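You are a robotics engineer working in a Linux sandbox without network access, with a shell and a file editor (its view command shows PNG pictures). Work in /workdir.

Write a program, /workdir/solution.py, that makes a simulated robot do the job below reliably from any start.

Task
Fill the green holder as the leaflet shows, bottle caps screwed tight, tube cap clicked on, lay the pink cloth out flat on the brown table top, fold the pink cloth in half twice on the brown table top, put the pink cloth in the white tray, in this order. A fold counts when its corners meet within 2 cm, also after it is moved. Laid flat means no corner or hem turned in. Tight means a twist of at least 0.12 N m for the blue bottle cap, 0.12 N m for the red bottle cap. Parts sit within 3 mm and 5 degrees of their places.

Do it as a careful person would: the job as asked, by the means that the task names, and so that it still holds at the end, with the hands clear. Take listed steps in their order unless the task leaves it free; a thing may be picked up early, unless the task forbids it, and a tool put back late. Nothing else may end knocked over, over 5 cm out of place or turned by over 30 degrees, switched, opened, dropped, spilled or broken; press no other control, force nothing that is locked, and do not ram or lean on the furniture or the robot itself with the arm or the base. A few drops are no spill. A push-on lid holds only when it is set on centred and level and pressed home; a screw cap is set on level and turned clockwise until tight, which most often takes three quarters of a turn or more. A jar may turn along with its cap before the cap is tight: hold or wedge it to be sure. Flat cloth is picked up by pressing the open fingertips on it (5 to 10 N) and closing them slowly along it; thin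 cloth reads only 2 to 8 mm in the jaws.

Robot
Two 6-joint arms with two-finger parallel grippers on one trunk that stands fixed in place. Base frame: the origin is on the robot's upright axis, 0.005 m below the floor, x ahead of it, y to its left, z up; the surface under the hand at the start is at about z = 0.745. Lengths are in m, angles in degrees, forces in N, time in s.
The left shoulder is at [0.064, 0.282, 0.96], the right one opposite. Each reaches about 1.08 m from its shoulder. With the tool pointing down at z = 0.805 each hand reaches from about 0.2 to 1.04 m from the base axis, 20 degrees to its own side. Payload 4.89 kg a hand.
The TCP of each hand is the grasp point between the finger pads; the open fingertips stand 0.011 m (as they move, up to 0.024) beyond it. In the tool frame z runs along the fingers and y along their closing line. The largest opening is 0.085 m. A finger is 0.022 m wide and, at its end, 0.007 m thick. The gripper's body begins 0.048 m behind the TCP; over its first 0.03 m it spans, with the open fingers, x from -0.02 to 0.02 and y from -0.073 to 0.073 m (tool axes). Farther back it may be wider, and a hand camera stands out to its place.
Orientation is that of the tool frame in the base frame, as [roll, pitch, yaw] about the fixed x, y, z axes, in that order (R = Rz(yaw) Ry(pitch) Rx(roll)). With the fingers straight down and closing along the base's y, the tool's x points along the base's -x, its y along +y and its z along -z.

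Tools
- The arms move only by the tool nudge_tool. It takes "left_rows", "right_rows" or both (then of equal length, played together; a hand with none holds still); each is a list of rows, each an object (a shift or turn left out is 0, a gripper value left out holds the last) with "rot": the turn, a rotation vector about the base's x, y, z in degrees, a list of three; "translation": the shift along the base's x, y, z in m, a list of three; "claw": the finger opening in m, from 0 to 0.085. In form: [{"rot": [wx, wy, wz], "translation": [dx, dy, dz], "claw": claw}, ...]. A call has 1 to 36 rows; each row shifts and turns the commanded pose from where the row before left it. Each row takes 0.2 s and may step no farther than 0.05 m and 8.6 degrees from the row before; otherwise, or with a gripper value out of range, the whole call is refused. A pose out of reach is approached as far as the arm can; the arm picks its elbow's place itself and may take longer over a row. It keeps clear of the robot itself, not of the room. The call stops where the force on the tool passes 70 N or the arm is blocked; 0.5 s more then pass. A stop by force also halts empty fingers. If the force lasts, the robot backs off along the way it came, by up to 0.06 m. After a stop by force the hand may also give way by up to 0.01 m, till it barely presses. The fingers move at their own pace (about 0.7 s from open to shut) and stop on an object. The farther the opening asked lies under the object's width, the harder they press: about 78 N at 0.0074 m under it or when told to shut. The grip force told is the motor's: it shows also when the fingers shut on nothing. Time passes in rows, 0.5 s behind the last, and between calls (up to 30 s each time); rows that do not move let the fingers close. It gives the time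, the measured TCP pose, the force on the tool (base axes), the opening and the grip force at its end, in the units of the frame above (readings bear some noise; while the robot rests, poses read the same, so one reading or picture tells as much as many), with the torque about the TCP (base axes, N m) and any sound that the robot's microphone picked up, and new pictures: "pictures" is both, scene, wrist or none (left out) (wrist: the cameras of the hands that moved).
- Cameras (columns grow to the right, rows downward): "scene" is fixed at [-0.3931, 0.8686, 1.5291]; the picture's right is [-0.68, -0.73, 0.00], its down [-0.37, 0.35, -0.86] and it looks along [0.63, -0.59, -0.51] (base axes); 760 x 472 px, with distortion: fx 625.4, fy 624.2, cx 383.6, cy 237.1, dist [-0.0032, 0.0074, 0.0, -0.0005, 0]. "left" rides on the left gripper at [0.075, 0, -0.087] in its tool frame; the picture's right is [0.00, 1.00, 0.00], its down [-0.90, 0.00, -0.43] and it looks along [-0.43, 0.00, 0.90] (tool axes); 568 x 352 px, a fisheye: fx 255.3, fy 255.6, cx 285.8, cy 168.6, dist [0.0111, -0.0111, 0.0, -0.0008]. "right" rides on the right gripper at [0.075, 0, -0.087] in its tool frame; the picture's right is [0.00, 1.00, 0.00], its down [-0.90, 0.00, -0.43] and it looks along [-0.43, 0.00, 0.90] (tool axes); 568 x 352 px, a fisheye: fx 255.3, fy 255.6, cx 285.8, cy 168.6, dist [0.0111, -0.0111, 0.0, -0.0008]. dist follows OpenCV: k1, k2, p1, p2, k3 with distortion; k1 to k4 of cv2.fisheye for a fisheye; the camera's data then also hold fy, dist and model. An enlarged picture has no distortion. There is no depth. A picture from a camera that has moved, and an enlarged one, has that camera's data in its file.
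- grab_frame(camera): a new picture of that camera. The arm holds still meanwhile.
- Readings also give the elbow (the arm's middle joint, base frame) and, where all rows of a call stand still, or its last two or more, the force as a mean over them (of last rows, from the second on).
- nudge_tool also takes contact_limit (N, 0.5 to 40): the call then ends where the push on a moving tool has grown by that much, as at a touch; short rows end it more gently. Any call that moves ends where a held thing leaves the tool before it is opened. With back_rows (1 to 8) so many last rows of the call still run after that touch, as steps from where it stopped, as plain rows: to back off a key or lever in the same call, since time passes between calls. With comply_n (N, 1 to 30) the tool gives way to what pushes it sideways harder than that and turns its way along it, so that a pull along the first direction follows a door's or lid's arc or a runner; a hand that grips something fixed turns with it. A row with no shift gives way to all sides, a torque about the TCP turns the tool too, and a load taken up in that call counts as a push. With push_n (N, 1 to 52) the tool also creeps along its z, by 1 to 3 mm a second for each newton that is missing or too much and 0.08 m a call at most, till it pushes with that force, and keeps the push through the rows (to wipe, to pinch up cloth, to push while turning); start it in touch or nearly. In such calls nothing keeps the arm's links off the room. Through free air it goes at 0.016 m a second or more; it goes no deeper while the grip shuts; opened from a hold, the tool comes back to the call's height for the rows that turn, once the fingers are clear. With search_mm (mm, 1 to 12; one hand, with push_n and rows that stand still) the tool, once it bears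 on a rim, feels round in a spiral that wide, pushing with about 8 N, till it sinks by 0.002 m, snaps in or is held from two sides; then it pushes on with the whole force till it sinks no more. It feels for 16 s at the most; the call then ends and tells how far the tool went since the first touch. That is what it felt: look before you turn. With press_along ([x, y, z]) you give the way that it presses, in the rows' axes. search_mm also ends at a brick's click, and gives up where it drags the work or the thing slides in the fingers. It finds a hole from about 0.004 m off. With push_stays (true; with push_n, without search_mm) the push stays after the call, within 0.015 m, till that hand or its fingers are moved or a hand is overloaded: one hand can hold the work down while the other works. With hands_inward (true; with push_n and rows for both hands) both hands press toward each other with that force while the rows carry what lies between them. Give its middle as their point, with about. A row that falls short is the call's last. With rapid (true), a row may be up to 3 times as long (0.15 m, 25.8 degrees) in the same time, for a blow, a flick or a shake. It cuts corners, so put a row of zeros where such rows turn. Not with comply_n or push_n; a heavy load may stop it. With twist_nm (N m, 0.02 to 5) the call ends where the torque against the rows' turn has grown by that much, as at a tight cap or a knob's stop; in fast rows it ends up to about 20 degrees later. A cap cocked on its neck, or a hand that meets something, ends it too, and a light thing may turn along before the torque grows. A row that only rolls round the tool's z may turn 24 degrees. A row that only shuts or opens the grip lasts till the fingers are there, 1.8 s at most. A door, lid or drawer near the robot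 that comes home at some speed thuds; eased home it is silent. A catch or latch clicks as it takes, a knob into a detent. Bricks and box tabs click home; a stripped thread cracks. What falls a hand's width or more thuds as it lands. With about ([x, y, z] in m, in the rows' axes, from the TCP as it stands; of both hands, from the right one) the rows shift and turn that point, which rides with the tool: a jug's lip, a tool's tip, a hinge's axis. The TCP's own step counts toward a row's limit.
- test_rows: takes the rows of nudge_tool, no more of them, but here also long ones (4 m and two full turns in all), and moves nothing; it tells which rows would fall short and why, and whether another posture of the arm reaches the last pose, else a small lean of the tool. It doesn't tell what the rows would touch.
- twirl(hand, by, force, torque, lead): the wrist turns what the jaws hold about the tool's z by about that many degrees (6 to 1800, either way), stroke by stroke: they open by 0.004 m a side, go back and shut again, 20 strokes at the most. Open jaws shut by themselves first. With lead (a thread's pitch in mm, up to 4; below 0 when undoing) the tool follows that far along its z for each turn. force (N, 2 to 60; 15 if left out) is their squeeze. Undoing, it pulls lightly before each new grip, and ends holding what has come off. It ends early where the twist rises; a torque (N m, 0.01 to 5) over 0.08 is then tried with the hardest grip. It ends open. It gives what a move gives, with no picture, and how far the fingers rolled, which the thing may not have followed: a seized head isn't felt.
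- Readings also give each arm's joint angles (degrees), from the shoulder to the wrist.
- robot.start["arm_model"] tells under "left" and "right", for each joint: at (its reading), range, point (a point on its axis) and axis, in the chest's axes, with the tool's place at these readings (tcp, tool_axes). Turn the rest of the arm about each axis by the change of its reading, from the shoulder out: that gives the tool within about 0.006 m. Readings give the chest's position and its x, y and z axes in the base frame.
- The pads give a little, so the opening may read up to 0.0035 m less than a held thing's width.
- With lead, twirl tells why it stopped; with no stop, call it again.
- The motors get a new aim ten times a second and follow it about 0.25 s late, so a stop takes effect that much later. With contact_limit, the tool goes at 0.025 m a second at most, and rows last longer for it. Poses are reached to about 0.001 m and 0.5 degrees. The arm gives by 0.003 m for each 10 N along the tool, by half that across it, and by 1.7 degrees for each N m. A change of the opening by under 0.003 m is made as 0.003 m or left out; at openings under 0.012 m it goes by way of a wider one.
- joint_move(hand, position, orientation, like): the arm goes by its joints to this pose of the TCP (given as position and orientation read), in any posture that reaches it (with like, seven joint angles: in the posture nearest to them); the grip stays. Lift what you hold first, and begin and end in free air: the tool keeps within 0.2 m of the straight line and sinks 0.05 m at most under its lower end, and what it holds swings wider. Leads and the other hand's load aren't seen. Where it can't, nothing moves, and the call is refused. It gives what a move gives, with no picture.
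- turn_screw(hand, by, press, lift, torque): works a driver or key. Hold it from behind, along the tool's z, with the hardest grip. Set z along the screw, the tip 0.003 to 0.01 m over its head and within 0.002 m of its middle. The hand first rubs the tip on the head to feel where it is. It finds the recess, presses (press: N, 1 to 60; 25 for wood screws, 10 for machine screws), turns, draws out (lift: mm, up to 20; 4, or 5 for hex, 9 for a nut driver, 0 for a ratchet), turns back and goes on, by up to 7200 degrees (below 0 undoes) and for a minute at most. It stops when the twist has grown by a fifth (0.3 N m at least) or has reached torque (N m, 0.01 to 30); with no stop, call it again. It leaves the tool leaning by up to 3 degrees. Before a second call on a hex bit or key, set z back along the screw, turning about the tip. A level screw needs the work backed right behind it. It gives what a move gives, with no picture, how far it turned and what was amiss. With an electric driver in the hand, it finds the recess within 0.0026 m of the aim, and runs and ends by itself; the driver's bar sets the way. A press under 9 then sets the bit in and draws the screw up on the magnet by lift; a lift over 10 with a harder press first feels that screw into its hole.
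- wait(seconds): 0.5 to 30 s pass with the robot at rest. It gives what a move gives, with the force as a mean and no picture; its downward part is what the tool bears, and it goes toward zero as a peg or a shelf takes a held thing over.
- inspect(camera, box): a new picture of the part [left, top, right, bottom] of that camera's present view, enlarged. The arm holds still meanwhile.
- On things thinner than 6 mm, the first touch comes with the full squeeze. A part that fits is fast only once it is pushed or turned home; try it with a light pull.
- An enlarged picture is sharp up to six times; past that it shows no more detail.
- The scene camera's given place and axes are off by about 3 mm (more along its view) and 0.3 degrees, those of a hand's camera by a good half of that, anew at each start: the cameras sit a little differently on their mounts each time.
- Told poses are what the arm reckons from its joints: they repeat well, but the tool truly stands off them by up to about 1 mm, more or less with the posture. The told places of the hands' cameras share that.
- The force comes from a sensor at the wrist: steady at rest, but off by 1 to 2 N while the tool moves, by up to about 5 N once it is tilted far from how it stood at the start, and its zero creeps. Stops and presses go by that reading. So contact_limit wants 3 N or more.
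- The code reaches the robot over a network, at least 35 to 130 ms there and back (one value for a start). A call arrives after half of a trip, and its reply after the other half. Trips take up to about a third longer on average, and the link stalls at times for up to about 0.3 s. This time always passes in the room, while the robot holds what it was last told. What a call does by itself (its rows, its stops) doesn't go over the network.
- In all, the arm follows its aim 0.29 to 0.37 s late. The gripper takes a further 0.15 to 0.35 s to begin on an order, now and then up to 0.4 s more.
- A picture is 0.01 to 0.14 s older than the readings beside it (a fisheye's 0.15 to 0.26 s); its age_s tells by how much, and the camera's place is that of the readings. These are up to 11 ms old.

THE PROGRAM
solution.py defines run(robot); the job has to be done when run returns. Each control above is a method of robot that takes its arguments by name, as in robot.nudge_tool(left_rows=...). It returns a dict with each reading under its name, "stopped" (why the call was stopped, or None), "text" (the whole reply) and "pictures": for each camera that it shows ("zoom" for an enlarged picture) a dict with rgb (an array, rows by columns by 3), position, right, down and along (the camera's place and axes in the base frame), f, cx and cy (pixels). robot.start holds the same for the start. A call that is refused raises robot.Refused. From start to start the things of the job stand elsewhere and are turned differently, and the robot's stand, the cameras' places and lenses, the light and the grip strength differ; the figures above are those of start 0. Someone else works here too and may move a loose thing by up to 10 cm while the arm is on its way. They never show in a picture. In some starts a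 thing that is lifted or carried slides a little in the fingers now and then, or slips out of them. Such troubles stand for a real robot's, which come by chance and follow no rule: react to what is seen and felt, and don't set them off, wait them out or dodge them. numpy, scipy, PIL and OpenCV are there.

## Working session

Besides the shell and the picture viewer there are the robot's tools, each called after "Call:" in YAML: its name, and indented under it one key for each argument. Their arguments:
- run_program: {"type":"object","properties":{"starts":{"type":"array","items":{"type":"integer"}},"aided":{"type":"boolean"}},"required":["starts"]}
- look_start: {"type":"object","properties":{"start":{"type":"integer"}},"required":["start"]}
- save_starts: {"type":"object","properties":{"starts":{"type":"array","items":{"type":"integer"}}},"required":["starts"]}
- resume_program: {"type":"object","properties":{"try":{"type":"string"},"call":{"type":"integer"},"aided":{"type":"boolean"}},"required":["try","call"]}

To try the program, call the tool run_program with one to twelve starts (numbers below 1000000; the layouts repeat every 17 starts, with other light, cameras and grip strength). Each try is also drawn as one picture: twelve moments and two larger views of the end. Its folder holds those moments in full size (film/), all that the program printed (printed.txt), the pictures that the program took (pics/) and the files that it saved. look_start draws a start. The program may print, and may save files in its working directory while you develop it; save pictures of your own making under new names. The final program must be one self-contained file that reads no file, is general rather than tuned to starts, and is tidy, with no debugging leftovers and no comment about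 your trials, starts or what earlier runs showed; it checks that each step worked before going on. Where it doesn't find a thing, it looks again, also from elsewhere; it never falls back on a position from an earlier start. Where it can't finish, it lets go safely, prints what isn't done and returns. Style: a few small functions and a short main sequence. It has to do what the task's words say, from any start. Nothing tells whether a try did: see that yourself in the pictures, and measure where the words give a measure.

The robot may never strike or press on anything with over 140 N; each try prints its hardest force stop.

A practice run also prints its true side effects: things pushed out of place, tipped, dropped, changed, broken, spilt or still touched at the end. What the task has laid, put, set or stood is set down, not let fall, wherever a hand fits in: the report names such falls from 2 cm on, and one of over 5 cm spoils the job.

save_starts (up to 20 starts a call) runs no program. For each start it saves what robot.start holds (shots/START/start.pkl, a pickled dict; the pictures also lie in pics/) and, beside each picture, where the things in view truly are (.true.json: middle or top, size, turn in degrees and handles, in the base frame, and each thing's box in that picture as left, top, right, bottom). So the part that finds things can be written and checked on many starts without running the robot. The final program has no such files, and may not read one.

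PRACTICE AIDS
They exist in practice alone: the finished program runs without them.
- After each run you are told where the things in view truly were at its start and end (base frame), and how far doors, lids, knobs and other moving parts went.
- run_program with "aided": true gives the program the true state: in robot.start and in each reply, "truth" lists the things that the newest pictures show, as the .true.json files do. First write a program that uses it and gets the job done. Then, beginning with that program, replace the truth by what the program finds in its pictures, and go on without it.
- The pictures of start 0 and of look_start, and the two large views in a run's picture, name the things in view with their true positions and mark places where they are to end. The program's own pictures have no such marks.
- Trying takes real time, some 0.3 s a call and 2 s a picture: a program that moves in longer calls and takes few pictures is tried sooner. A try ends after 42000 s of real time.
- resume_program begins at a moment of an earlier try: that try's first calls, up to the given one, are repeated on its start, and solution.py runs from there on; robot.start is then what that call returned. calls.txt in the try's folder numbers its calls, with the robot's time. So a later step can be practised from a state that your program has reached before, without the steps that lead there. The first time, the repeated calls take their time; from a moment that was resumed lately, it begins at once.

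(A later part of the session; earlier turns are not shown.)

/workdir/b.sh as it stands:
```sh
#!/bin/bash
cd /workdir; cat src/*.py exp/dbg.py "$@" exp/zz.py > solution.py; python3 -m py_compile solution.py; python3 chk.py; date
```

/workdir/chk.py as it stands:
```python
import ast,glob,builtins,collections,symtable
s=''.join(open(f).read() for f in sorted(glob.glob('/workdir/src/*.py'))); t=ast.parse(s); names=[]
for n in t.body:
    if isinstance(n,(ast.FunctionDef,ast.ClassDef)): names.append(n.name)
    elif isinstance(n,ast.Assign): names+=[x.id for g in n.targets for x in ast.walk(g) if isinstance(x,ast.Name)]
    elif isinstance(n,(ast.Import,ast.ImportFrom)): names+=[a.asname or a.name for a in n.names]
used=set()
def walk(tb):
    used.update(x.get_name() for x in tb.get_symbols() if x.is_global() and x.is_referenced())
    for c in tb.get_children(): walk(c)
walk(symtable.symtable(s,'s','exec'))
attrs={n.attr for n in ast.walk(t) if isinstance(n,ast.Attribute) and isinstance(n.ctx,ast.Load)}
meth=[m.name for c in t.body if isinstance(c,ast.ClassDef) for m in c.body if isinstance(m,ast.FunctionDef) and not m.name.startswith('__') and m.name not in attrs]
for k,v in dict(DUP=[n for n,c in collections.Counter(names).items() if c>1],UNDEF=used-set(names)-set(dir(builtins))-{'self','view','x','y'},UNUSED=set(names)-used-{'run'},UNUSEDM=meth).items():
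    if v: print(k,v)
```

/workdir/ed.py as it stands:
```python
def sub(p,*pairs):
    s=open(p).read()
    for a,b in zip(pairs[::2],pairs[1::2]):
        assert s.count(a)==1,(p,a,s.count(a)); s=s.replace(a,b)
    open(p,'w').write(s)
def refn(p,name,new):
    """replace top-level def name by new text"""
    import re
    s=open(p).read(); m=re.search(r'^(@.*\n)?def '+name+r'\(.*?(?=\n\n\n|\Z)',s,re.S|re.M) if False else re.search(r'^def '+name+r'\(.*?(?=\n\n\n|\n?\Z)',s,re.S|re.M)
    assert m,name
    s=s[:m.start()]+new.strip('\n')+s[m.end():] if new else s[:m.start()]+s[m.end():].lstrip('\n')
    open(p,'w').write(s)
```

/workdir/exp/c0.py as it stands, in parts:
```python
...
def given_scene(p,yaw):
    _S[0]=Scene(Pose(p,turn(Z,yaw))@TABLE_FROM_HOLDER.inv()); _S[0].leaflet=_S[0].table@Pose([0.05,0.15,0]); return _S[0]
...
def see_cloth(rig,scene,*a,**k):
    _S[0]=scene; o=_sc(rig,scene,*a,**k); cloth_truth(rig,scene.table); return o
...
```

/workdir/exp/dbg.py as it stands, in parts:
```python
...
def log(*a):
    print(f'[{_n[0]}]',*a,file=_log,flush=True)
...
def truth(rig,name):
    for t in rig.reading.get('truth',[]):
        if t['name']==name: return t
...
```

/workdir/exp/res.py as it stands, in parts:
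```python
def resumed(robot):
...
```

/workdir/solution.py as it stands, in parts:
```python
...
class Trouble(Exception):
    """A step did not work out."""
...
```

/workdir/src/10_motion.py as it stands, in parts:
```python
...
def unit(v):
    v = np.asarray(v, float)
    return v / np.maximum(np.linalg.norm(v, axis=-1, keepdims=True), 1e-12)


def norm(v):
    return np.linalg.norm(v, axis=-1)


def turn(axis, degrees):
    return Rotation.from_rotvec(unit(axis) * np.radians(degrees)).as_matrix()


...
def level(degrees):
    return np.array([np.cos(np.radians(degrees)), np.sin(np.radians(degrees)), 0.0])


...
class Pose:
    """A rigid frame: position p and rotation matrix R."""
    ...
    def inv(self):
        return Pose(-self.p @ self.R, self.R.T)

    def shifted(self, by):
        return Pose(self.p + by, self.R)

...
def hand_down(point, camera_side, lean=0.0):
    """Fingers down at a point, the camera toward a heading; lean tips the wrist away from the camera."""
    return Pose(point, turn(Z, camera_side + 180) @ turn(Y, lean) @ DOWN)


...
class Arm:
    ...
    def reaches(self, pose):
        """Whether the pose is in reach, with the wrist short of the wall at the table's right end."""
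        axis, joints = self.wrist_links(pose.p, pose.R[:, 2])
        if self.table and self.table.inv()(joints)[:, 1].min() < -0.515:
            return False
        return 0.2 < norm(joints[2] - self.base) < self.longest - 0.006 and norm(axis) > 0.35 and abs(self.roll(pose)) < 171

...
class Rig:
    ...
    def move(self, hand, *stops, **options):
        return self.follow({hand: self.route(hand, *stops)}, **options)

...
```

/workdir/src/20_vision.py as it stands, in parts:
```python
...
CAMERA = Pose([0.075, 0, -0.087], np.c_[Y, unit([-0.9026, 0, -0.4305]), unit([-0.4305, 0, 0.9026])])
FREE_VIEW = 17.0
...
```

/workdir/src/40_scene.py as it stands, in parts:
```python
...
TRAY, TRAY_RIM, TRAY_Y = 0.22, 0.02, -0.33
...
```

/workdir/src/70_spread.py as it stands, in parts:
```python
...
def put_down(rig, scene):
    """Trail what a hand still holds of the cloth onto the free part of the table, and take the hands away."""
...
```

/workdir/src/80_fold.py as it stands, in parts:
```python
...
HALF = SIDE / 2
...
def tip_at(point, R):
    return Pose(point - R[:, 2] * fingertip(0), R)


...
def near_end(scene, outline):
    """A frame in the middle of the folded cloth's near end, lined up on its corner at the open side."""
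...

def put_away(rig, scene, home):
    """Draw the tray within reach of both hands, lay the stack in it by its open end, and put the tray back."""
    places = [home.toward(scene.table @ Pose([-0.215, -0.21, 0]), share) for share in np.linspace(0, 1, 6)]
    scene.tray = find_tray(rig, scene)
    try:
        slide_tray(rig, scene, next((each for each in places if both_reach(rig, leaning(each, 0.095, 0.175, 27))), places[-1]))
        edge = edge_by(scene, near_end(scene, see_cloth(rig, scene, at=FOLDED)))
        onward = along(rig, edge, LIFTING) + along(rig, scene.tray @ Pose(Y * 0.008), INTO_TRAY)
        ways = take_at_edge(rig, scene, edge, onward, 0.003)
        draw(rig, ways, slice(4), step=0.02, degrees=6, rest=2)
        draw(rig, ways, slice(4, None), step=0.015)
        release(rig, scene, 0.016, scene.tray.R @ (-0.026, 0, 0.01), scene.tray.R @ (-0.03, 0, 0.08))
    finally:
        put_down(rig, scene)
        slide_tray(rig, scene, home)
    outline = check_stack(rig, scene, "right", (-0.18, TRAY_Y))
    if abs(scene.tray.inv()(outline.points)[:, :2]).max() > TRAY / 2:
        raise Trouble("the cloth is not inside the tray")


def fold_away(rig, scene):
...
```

View /workdir/m.png

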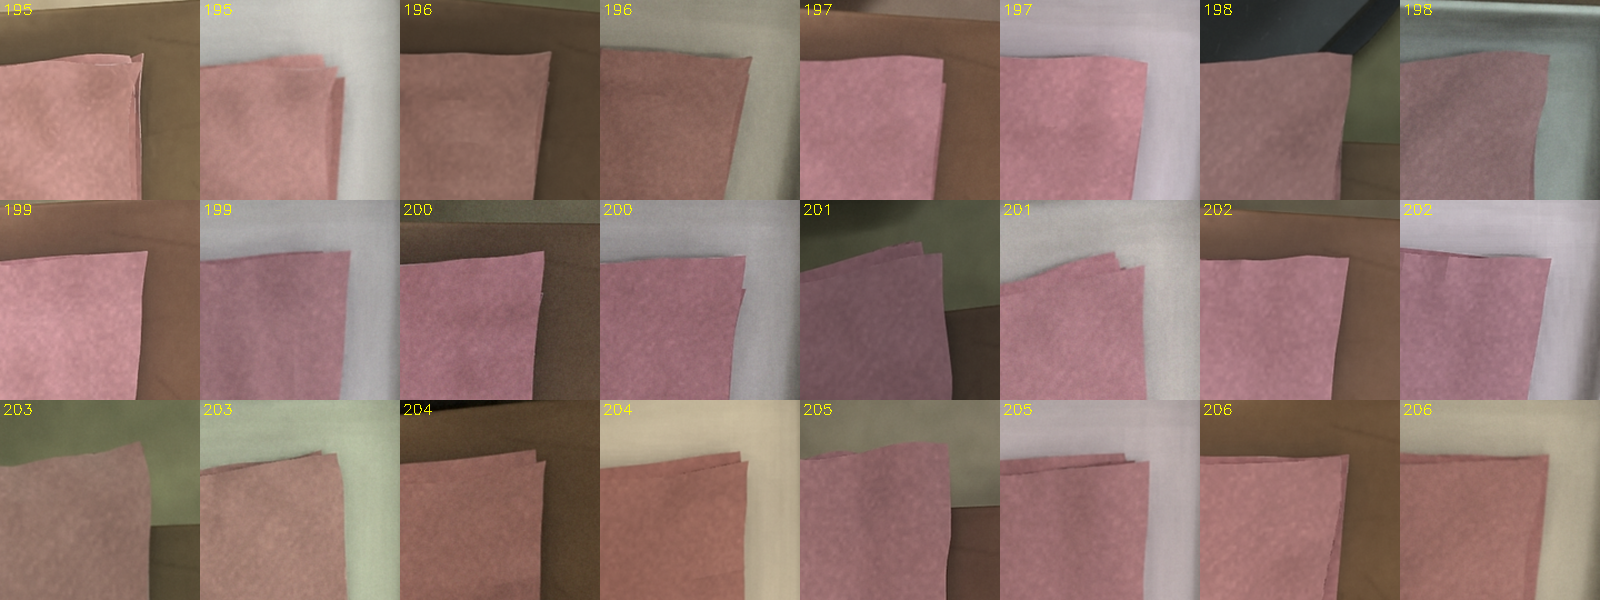

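```bash
cd /workdir && cat exp/res.py exp/n1.py exp/dbg.py exp/zz.py exp/rel.py | cut -c1-220; cat mk.sh; grep -n "def given_scene" -A14 exp/c0.py
```

```text
def resumed(robot):
    st=robot.start
    if 'arm_model' not in st or 'left' not in st.get('pictures',{}):
        st.update(robot.wait(seconds=0.5))
        st['arm_model']={'left': {'at': [2.68, 12.69, 0.0, 93.26, 105.97, 90.01, 2.64], 'range': [[-170.0, 170.0], [-95.0, 112.0], [0.0, 0.0], [2.0, 164.0], [-66.0, 273.0], [-170.0, 170.0], [-175.0, 175.0]], 'point': [[0
        lens=dict(f=255.3,cx=285.8,cy=168.6,rgb=np.zeros((352,568,3),np.uint8))
        st['pictures']={'left':lens,'right':lens}
    return Rig(robot)
def run(robot):
    rig=resumed(robot); scene=given_scene([0.833,-0.053,0.7445],-1.0); rig.arm['right'].table=scene.table; rig.strength=70
    park(rig,scene,*HANDS)
    put_away(rig,scene,find_tray(rig,scene)); put_down(rig,scene)

# ---------------------------------------------------------------- dev helpers
import pickle, time, sys
np.set_printoptions(precision=4,suppress=True,linewidth=200)
_log=open('log.txt','w'); _t0=time.time(); _n=[0]
def log(*a):
    print(f'[{_n[0]}]',*a,file=_log,flush=True)
_call=Rig.call
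def _logged(self,control,**kw):
    r=_call(self,control,**kw); _n[0]+=1
    extra=[l for l in r['text'].split('\n') if not l.startswith(('left_','right_','chest','time','left joints','right joints','truth')) and 'has an f, cx' not in l]
    if control not in('inspect','grab_frame'):
        hs=[h for h in HANDS if h+'_rows' in kw or kw.get('hand')==h] or HANDS
        o={k:v for k,v in kw.items() if not k.endswith('_rows')}
        log('   ',f"t={r['time']} w={time.time()-_t0:.0f}",control[:5],o or '',*[f"{h[0]}:{r[h+'_position']} {r[h+'_orientation']} F{r[h+'_wrist_force']} T{r[h+'_wrist_torque']} w{r[h+'_gripper_width']} g{r[h+'_grip_forc
    return r
Rig.call=_logged
def truth(rig,name):
    for t in rig.reading.get('truth',[]):
        if t['name']==name: return t
def cloth_truth(rig,T=None,tag=''):
    t=truth(rig,'pink cloth')
    if t: log('CLOTH',tag,(np.round(T.inv()(t['own_corners']),3).tolist() if T else t['own_corners']),t['lies_open'],t['top_z'])
    return t
def true_table(rig):
    for cam in ('right','left','scene',None):
        t=truth(rig,'white tray')
        if t: break
        rig.call('grab_frame',camera=cam)
    R=turn(Z,t['yaw']+90)
    return Pose(np.r_[t['centre'][:2],t['foot_top_z'][0]]+R@[0.15,0.33,0],R)
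MOUNT0=Pose([0.075,0,-0.087],np.c_[[0,1,0],unit([-0.9026,0,-0.4305]),unit([-0.4305,0,0.9026])])
def looking(cam_pos,along,right):
    a=unit(along); r=np.array(right,float); r=unit(r-a*(r@a))
    return Pose(cam_pos,np.c_[r,np.cross(a,r),a])@MOUNT0.inv()
def zoom(rig,h,box=(150,40,420,250),name=None):
    z=rig.call('inspect',camera=h,box=list(box))['pictures']['zoom']
    if name: cv2.imwrite(name+'.png',z['rgb'][...,::-1])
    return z
_views=[]
_vinit=View.__init__
def _vsave(self,rig,hand,pic):
    browns=dict(rig.browns)
    _vinit(self,rig,hand,pic)
    d=dict(hand=hand,pic={k:(np.array(v) if k=='rgb' else v) for k,v in pic.items()},reading={k:v for k,v in rig.reading.items() if k not in('pictures','arm_model')},call=_n[0]+0,browns=browns,mount={h:(m.p,m.R) for h,m 
    self.id=len(_views); _views.append(0)
    d['pic']['rgb']=cv2.imencode('.png',d['pic']['rgb'])[1]
    pickle.dump(d,open(f'view{self.id:03d}.pkl','wb'))
View.__init__=_vsave

_cm=Rig.can_move
def _cm2(self,stops):
    tr_=self.robot.test_rows; seen=[]
    class P:
        Refused=self.robot.Refused
        def test_rows(_,**k):
            r=tr_(**k); _n[0]+=1; seen.append(r['text']); return r
    real,self.robot=self.robot,P()
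    try: ok=_cm(self,stops)
    finally: self.robot=real
    if not ok: log('NOGO',seen[0][:200].replace('\n',' ') if seen else 'hand gap')
    return ok
Rig.can_move=_cm2
Rig.force=lambda self,hand: np.array(self.reading[hand + "_wrist_force"])
_run=run
def run(robot):
    try: _run(robot)
    except Exception:
        import traceback; log('CRASH',traceback.format_exc())
_z0=[]
def rel(rig,tag,fresh=False):
    if fresh: rig.call('grab_frame',camera='left')
    t=truth(rig,'pink cloth')
    if not t or 'own_corners' not in t: return
    c=_S[0].table.inv()(t['own_corners'])
    if tag=='fold2': _z0[:]=[np.argsort(c[:,2])]
    if tag=='fold1':
        o=np.argsort(c[:,0]); p=[c[o[:2]],c[o[2:]]]; p=[q[np.argsort(q[:,2])] for q in p]
        log('REL',tag,[((q[1]-q[0])*1000).round().astype(int).tolist() for q in p],'near',p[0].mean(0)[:2]); return
    d=((c-c.mean(0))*1000)[_z0[0]]; log('REL',tag,d.round().astype(int).tolist(),'max',round(1000*norm(c[:,None]-c).max()),c.mean(0)[:2]); return c
_neat2=neat
_R=[None]
def neat(scene,o,longest,least):
    rel(_R[0],stage(scene,o,least)); return _neat2(scene,o,longest,least)
_ri=Rig.__init__
def _rinit(self,robot): _ri(self,robot); _R[0]=self
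Rig.__init__=_rinit
_rr=Rig.rows
def _rows(self,rows,**k):
    r=_rr(self,rows,**k)
    if k.get('push_n')==9:
        log('LEAN',round(np.degrees(np.arccos(-self.pose('left').R[2,2]))))
        if _z0 and 'truth' in self.reading: rel(self,'slid',True)
    return r
Rig.rows=_rows
_ne=near_end
def near_end(scene,o):
    f=_ne(scene,o); l=scene.table.inv()@f; log('NEAREND',(l([[0,HALF/2,0],[0,-HALF/2,0]])[:,:2]*1000).round().tolist()); cloth_truth(_R[0],scene.table); return f
_sb=setback
def setback(*a):
    r=_sb(*a); log('SETBACK',round(r*1000,1)); return r
#!/bin/bash
# mk.sh RUN driver... : resume build with that run's table frame
cd /workdir; R=$1; shift
python3 - $R <<'PY'
import re,sys,pickle,glob
L=open(f'runs/{sys.argv[1]}/log.txt').read(); m=re.search(r'TABLE (\[.*?\]) (\S+)',L)
d=pickle.load(open(sorted(glob.glob(f'runs/{sys.argv[1]}/view*.pkl'))[-1],'rb'))
M={h:(p.tolist(),R.tolist()) for h,(p,R) in d['mount'].items()}; B={h:b.tolist() for h,b in d['browns'].items()}
open('exp/now.py','w').write(f'''
def resumed_scene(robot):
    rig=resumed(robot); scene=given_scene({m[1]},{m[2]}); log('TABLE',{m[1]},{m[2]}); log('KIT DONE')
    rig.mount.update({{h:Pose(*m) for h,m in {M}.items()}}); rig.browns.update({{h:np.array(b) for h,b in {B}.items()}}); rig.arm['right'].table=scene.table
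    return rig,scene
''')
PY
./b.sh exp/k0.py exp/c0.py exp/h1.py exp/rel.py exp/res.py exp/known.py exp/now.py "$@"
6:def given_scene(p,yaw):
7-    _S[0]=Scene(Pose(p,turn(Z,yaw))@TABLE_FROM_HOLDER.inv()); _S[0].leaflet=_S[0].table@Pose([0.05,0.15,0]); return _S[0]
8-_ci=cloth_in
9-def cloth_in(v,z):
10-    o=_ci(v,z); T=_S[0].table
11-    im=np.ascontiguousarray(v.rgb[...,::-1]).astype(np.uint8)
12-    if o:
13-      for c in o.corners:
14-        u=v.pixels(c.p).round().astype(int); cv2.circle(im,tuple(map(int,u)),5,(0,0,255),1); cv2.putText(im,f'{c.flaw:.1f}',(int(u[0])+5,int(u[1])),0,0.6,(0,255,255),2)
15-      log('OUTLINE v',v.id,'area',round(o.open,3),'edges',[round(float(norm(a.p-b.p)),3) for a,b in o.whole_edges()],[(T.inv()(c.p)[:2].round(3).tolist(),round(c.angle),round(float(c.blunt)*1000,1),[len(r) for r in c.runs]) for c in o.corners[:5]])
16-    cv2.imwrite(f'c{v.id:03d}.jpg',im)
17-    return o
18-_sc=see_cloth
19-def see_cloth(rig,scene,*a,**k):
20-    _S[0]=scene; o=_sc(rig,scene,*a,**k); cloth_truth(rig,scene.table); return o
```

```bash
cd /workdir && cat > exp/p1.py <<'EOF'
def spread(rig,scene,tag):
    o=see_cloth(rig,scene,'right',at=(-0.18,TRAY_Y)); t=truth(rig,'pink cloth')
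    c=scene.table.inv()(t['own_corners']); log('SPREAD',tag,(c*1000).round().astype(int).tolist(),'max',round(1000*norm(c[:,None]-c).max(),1)); return o
def oblique(rig,scene,p,name):
    for k,(d,hd) in enumerate((((-0.14,0,0.13),0),)):
        eye=p+scene.table.R@d; along=unit(p-eye); right=unit(np.cross(along,level(180)))
        pose=Pose(eye,turn(right,-FREE_VIEW)@np.c_[right,np.cross(along,right),along])@CAMERA.inv()
        log('OBL',rig.arm['right'].reaches(pose),scene.table.inv()(pose.p))
def run(robot):
    rig=resumed(robot); scene=given_scene([0.780,-0.091,0.731],-2.3); rig.arm['right'].table=scene.table; rig.strength=70
    o=spread(rig,scene,'start'); near=near_end(scene,o)
    for inset,force in ((0.016,5),(0.016,20),(0.035,20),(0.012,20)):
        spot=tip_at(near([inset,HALF/2-inset,0.004]),hand_down(Y,180).R)
        rig.move('right',spot.shifted(Z*0.05),claw=0)
        rig.move('right',spot,step=0.005,contact_limit=force)
        rig.move('right',spot.shifted(Z*0.06),step=0.015)
        spread(rig,scene,f'{inset} {force}')
    put_down(rig,scene)
EOF
./b.sh exp/k0.py exp/c0.py exp/res.py exp/p1.py
```

```text
UNDEF {'z', 'corners'}
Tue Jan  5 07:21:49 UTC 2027
```

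Call:
resume_program:
  try: "113_start198"
  call: 759
  aided: true

```text
start 198: the program ran to its end; ended at 2024 s after 1 calls; force stops 0; side effects: none; picture: runs/114_start198/film.png
truly, at the start (base frame, m): cleaner dropper bottle middle [0.575, 0.297, 0.771], turned 47.0 degrees; anti-static dropper bottle middle [0.669, 0.069, 0.771], turned 106.0 degrees; yellow dusting brush middle [0.49, 0.291, 0.737], turned 91.0 degrees; purple swab tube middle [0.583, 0.4, 0.766], turned -93.0 degrees; orange dust blower middle [0.547, 0.033, 0.776], turned 87.0 degrees; teal polishing block middle [0.6, 0.237, 0.756], turned -120.0 degrees; blue bottle cap middle [0.537, 0.136, 0.742], turned -5.0 degrees; red bottle cap middle [0.539, 0.199, 0.742], turned -71.0 degrees; white tube cap middle [0.464, 0.171, 0.738], turned 103.0 degrees; pink cloth middle [0.728, -0.08, 0.745], its own corners [[0.729, -0.019, 0.731], [0.794, -0.094, 0.731], [0.805, -0.187, 0.731], [0.666, -0.074, 0.733]], 31% lying open; brown table top top [0.776, -0.091, 0.73], turned -92.0 degrees; tray top [0.614, -0.415, 0.734], turned -92.0 degrees; white tray middle [0.614, -0.415, 0.74], turned -92.0 degrees; wiping kit leaflet middle [0.903, 0.245, 0.863], turned -87.0 degrees
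truly, at the end (base frame, m): cleaner dropper bottle middle [0.732, 0.324, 0.775], turned 86.0 degrees; anti-static dropper bottle middle [0.73, 0.278, 0.775], turned 85.0 degrees; yellow dusting brush middle [0.728, 0.244, 0.792], turned 57.0 degrees; purple swab tube middle [0.728, 0.214, 0.771], turned 176.0 degrees; orange dust blower middle [0.727, 0.172, 0.78], turned 46.0 degrees; teal polishing block middle [0.724, 0.126, 0.76], turned -92.0 degrees; blue bottle cap middle [0.732, 0.324, 0.808], turned 93.0 degrees; red bottle cap middle [0.73, 0.278, 0.808], turned 23.0 degrees; white tube cap middle [0.728, 0.214, 0.805], turned 43.0 degrees; pink cloth middle [0.603, -0.4, 0.743], its own corners [[0.535, -0.334, 0.743], [0.533, -0.331, 0.744], [0.525, -0.331, 0.755], [0.544, -0.33, 0.741]], 25% lying open; brown table top top [0.776, -0.091, 0.73], turned -92.0 degrees; tray top [0.617, -0.415, 0.734], turned -92.0 degrees; white tray middle [0.617, -0.415, 0.74], turned -92.0 degrees
```

```bash
cd /workdir && cut -c1-300 runs/114_start198/log.txt | tail; grep -n "class Scene" -A32 src/40_scene.py; cat exp/known.py | cut -c1-250
```

```text
    self.things, self.cloth, self.leaflet = make_things(), np.empty((0, 3)), None
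                                            ~~~~~~~~~~~^^
  File "solution.py", line 601, in make_things
    Thing("cleaner bottle", ("white", "blue", "teal"), [rounded(19, 12, 62, 4)] + neck, 47),
    ~~~~~^^^^^^^^^^^^^^^^^^^^^^^^^^^^^^^^^^^^^^^^^^^^^^^^^^^^^^^^^^^^^^^^^^^^^^^^^^^^^^^^^^
  File "solution.py", line 514, in __init__
    self.points = np.concatenate([spread(solid(body)) for body in self.bodies])
                                  ~~~~~~^^^^^^^^^^^^^
TypeError: spread() missing 2 required positional arguments: 'scene' and 'tag'

183:class Scene:
184-    """What is known of the table: its frame, the holder, the leaflet, the tray, the things and the cloth."""
185-
186-    def __init__(self, holder):
187-        self.holder, self.table = holder, holder @ TABLE_FROM_HOLDER
188-        self.z, self.tray = self.table.p[2], self.table @ Pose([-0.15, TRAY_Y, 0])
189-        self.things, self.cloth, self.leaflet = make_things(), np.empty((0, 3)), None
190-
191-    def known(self, but=None):
192-        return [thing for thing in self.things.values() if thing.pose and thing is not but]
193-
194-    def covered(self, view, things):
195-        return shadow(view, Pose(), [thing.pose(solid(body)) for thing in things for body in thing.bodies])
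196-
197-    def top(self, view, beyond=0.0):
198-        """The pixels that show the table left of the tray, and so much of the bench beyond its left end."""
199-        corners = np.array([(x, y, 0) for x in (-0.338, 0.25) for y in (-0.21, 0.588 + beyond)])
200-        return shadow(view, self.table, [corners]) & ~shadow(view, self.leaflet, [LEAFLET])
201-
202-    def bare(self, view):
203-        """The same without the holder and what it holds."""
204-        taken = shadow(view, self.holder, [solid(HOLDER)]) | self.covered(view, [t for t in self.known() if t.home])
205-        return self.top(view) & ~taken
206-
207-    def patches(self, view, mask, thinnest=3):
208-        """The hulls of those patches of a mask that are large enough for a thing."""
209-        mask = cv2.morphologyEx(mask, cv2.MORPH_OPEN, np.ones((thinnest, thinnest), np.uint8))
210-        return [cv2.convexHull(np.float32(patch)) for patch in outlines(mask, (0.012 * view.f / (view.camera.p[2] - self.z)) ** 2)]
211-
212-    def strays(self, view, thing):
213-        """Patches of a thing's colours that no other thing accounts for, as far as it may have rolled or lean."""
214-        alike = self.covered(view, [other for other in self.known(but=thing) if set(other.colours) & set(thing.colours)])
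215-        mask = cv2.morphologyEx(np.uint8(view.mask(*thing.colours)), cv2.MORPH_CLOSE, np.ones((5, 5), np.uint8))
KNOWN={'9': ([0.80515, -0.13137, 0.73986], -5.24, [6e-05, 0.00073, -0.00464]), '16': ([0.91478, -0.01808, 0.74866], 2.35, [-0.00133, -0.00025, 0.0006]), '7': ([0.82303, -0.08517, 0.73566], 0.8, [0.0021, 0.00158, -0.00277]), '11': ([0.77418, -0.08988,
def resumed_scene(robot):
    rig=resumed(robot); T=true_table(rig)
    k=min(KNOWN,key=lambda k:norm(T.p-KNOWN[k][0])); p,yaw,m=KNOWN[k]; log('RESUMED',k); log('TABLE',p,yaw); log('KIT DONE')
    scene=given_scene(p,yaw); rig.mount['left']=Pose(m); rig.arm['right'].table=scene.table
    return rig,scene
def closecam(rig,p,tag='',r=36):
    if not _cam: _cam.update(rig.call('grab_frame',camera='scene')['pictures']['scene'])
    c=_cam; d=p-c['position']; u=c['f']*np.array([d@c['right'],d@c['down']])/(d@c['along'])+[c['cx'],c['cy']]
    u=np.clip(u,r+1,[758-r,470-r])
    z=rig.call('inspect',camera='scene',box=[int(v) for v in (*(u-[r,r*.75]),*(u+[r,r*.75]))])['pictures']['zoom']; cv2.imwrite(f'c{len(_views):03d}.jpg',z['rgb'][...,::-1]); _views.append(0)
    return corners(rig,tag)
_cam={}
def corners(rig,tag=''):
    for cam in ('left','right','scene'):
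        if truth(rig,'pink cloth') and 'own_corners' in truth(rig,'pink cloth') and rig.reading.get('pictures'): break
        rig.call('grab_frame',camera=cam)
    return _S[0].table.inv()(cloth_truth(rig,_S[0].table,tag)['own_corners'])
```

```bash
cd /workdir && sed -i 's/spread(/corner_log(/g' exp/p1.py && ./b.sh exp/k0.py exp/c0.py exp/res.py exp/p1.py
```

```text
UNDEF {'corners', 'z'}
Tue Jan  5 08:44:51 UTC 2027
```

Call:
resume_program:
  try: "113_start198"
  call: 759
  aided: true

```text
start 198: the program ran to its end; ended at 2069 s after 27 calls; force stops 0; side effects: none; picture: runs/115_start198/film.png
truly, at the start (base frame, m): cleaner dropper bottle middle [0.575, 0.297, 0.771], turned 47.0 degrees; anti-static dropper bottle middle [0.669, 0.069, 0.771], turned 106.0 degrees; yellow dusting brush middle [0.49, 0.291, 0.737], turned 91.0 degrees; purple swab tube middle [0.583, 0.4, 0.766], turned -93.0 degrees; orange dust blower middle [0.547, 0.033, 0.776], turned 87.0 degrees; teal polishing block middle [0.6, 0.237, 0.756], turned -120.0 degrees; blue bottle cap middle [0.537, 0.136, 0.742], turned -5.0 degrees; red bottle cap middle [0.539, 0.199, 0.742], turned -71.0 degrees; white tube cap middle [0.464, 0.171, 0.738], turned 103.0 degrees; pink cloth middle [0.728, -0.08, 0.745], its own corners [[0.729, -0.019, 0.731], [0.794, -0.094, 0.731], [0.805, -0.187, 0.731], [0.666, -0.074, 0.733]], 31% lying open; brown table top top [0.776, -0.091, 0.73], turned -92.0 degrees; tray top [0.614, -0.415, 0.734], turned -92.0 degrees; white tray middle [0.614, -0.415, 0.74], turned -92.0 degrees; wiping kit leaflet middle [0.903, 0.245, 0.863], turned -87.0 degrees
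truly, at the end (base frame, m): cleaner dropper bottle middle [0.732, 0.324, 0.775], turned 86.0 degrees; anti-static dropper bottle middle [0.73, 0.278, 0.775], turned 85.0 degrees; yellow dusting brush middle [0.728, 0.244, 0.792], turned 57.0 degrees; purple swab tube middle [0.728, 0.214, 0.771], turned 176.0 degrees; orange dust blower middle [0.727, 0.172, 0.78], turned 46.0 degrees; teal polishing block middle [0.724, 0.126, 0.76], turned -92.0 degrees; blue bottle cap middle [0.732, 0.324, 0.808], turned 93.0 degrees; red bottle cap middle [0.73, 0.278, 0.808], turned 23.0 degrees; white tube cap middle [0.728, 0.214, 0.805], turned 43.0 degrees; pink cloth middle [0.603, -0.4, 0.743], its own corners [[0.535, -0.334, 0.741], [0.532, -0.331, 0.742], [0.525, -0.329, 0.748], [0.544, -0.33, 0.74]], 25% lying open; brown table top top [0.776, -0.091, 0.73], turned -92.0 degrees; tray top [0.617, -0.415, 0.734], turned -92.0 degrees; white tray middle [0.617, -0.415, 0.74], turned -92.0 degrees
```

```bash
cd /workdir; grep -a "SPREAD\|CRASH\|contact_limit\|Error" runs/115_start198/log.txt | cut -c1-260
```

```text
[2] SPREAD start [[-235, -253, 12], [-237, -250, 13], [-245, -250, 24], [-226, -248, 10]] max 23.6
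[4]     t=2031.4 w=10 nudge {'contact_limit': 5} r:[0.54, -0.3413, 0.763] [-179.9, -0.1, -179.7] F[0.3, 1.1, 2.9] T[-0.15, 0.08, -0.02] w0.0 g59.7 ["stopped in row 11 (right hand): the force on the tool changed by as much as was asked; the commanded pose now l
[7] SPREAD 0.016 5 [[-235, -253, 10], [-238, -250, 12], [-245, -249, 19], [-226, -248, 9]] max 21.5
[9]     t=2040.6 w=23 nudge {'contact_limit': 20} r:[0.5401, -0.3407, 0.7623] [-179.9, 0.1, -179.6] F[-0.6, 0.5, 9.6] T[-0.09, 0.07, -0.04] w0.0 g57.6 
[12] SPREAD 0.016 20 [[-235, -253, 10], [-237, -250, 12], [-245, -249, 19], [-226, -248, 9]] max 21.5
[14]     t=2049.4 w=35 nudge {'contact_limit': 20} r:[0.5591, -0.359, 0.7623] [180.0, 0.1, -179.9] F[-0.6, 0.7, 9.4] T[-0.04, 0.1, -0.03] w0.0 g61.5 
[17] SPREAD 0.035 20 [[-235, -253, 10], [-237, -250, 11], [-245, -249, 18], [-226, -247, 9]] max 21.0
[19]     t=2058.6 w=47 nudge {'contact_limit': 20} r:[0.535, -0.3366, 0.762] [-180.0, 0.2, -179.9] F[0.8, 1.9, 8.9] T[-0.07, -0.04, 0.0] w0.0 g40.3 
[22] SPREAD 0.012 20 [[-235, -253, 10], [-238, -250, 11], [-245, -248, 17], [-226, -248, 9]] max 20.6
```

```bash
cd /workdir && grep -c "def pat_corners" src/80_fold.py; python3 - <<'EOF'
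from ed import *
if 'def pat_corners' not in open('src/80_fold.py').read():
    sub('src/80_fold.py','''def put_away(rig, scene, home):''','''def pat_corners(rig, scene, outline):
    """Press the stack's loose corners down on each other."""
    spot = tip_at(near_end(scene, outline)([0.014, HALF / 2 - 0.014, 0.002]), hand_down(Y, 180).R)
    if not rig.move("right", spot.shifted(Z * 0.05), claw=0):
        rig.move("right", spot, step=0.005, contact_limit=8)
        rig.move("right", spot.shifted(Z * 0.06), step=0.015)


def put_away(rig, scene, home):''','''        raise Trouble("the cloth is not inside the tray")
''','''        raise Trouble("the cloth is not inside the tray")
    pat_corners(rig, scene, outline)
''')
EOF
cat src/*.py > solution.py && python3 -m py_compile solution.py && python3 chk.py; cp solution.py keep/final_v3.py; diff keep/final_v2.py solution.py
```

```text
0
UNDEF {'z', 'corners'}
1780a1781,1788
> def pat_corners(rig, scene, outline):
>     """Press the stack's loose corners down on each other."""
>     spot = tip_at(near_end(scene, outline)([0.014, HALF / 2 - 0.014, 0.002]), hand_down(Y, 180).R)
>     if not rig.move("right", spot.shifted(Z * 0.05), claw=0):
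>         rig.move("right", spot, step=0.005, contact_limit=8)
>         rig.move("right", spot.shifted(Z * 0.06), step=0.015)
> 
> 
1798a1807
>     pat_corners(rig, scene, outline)
```

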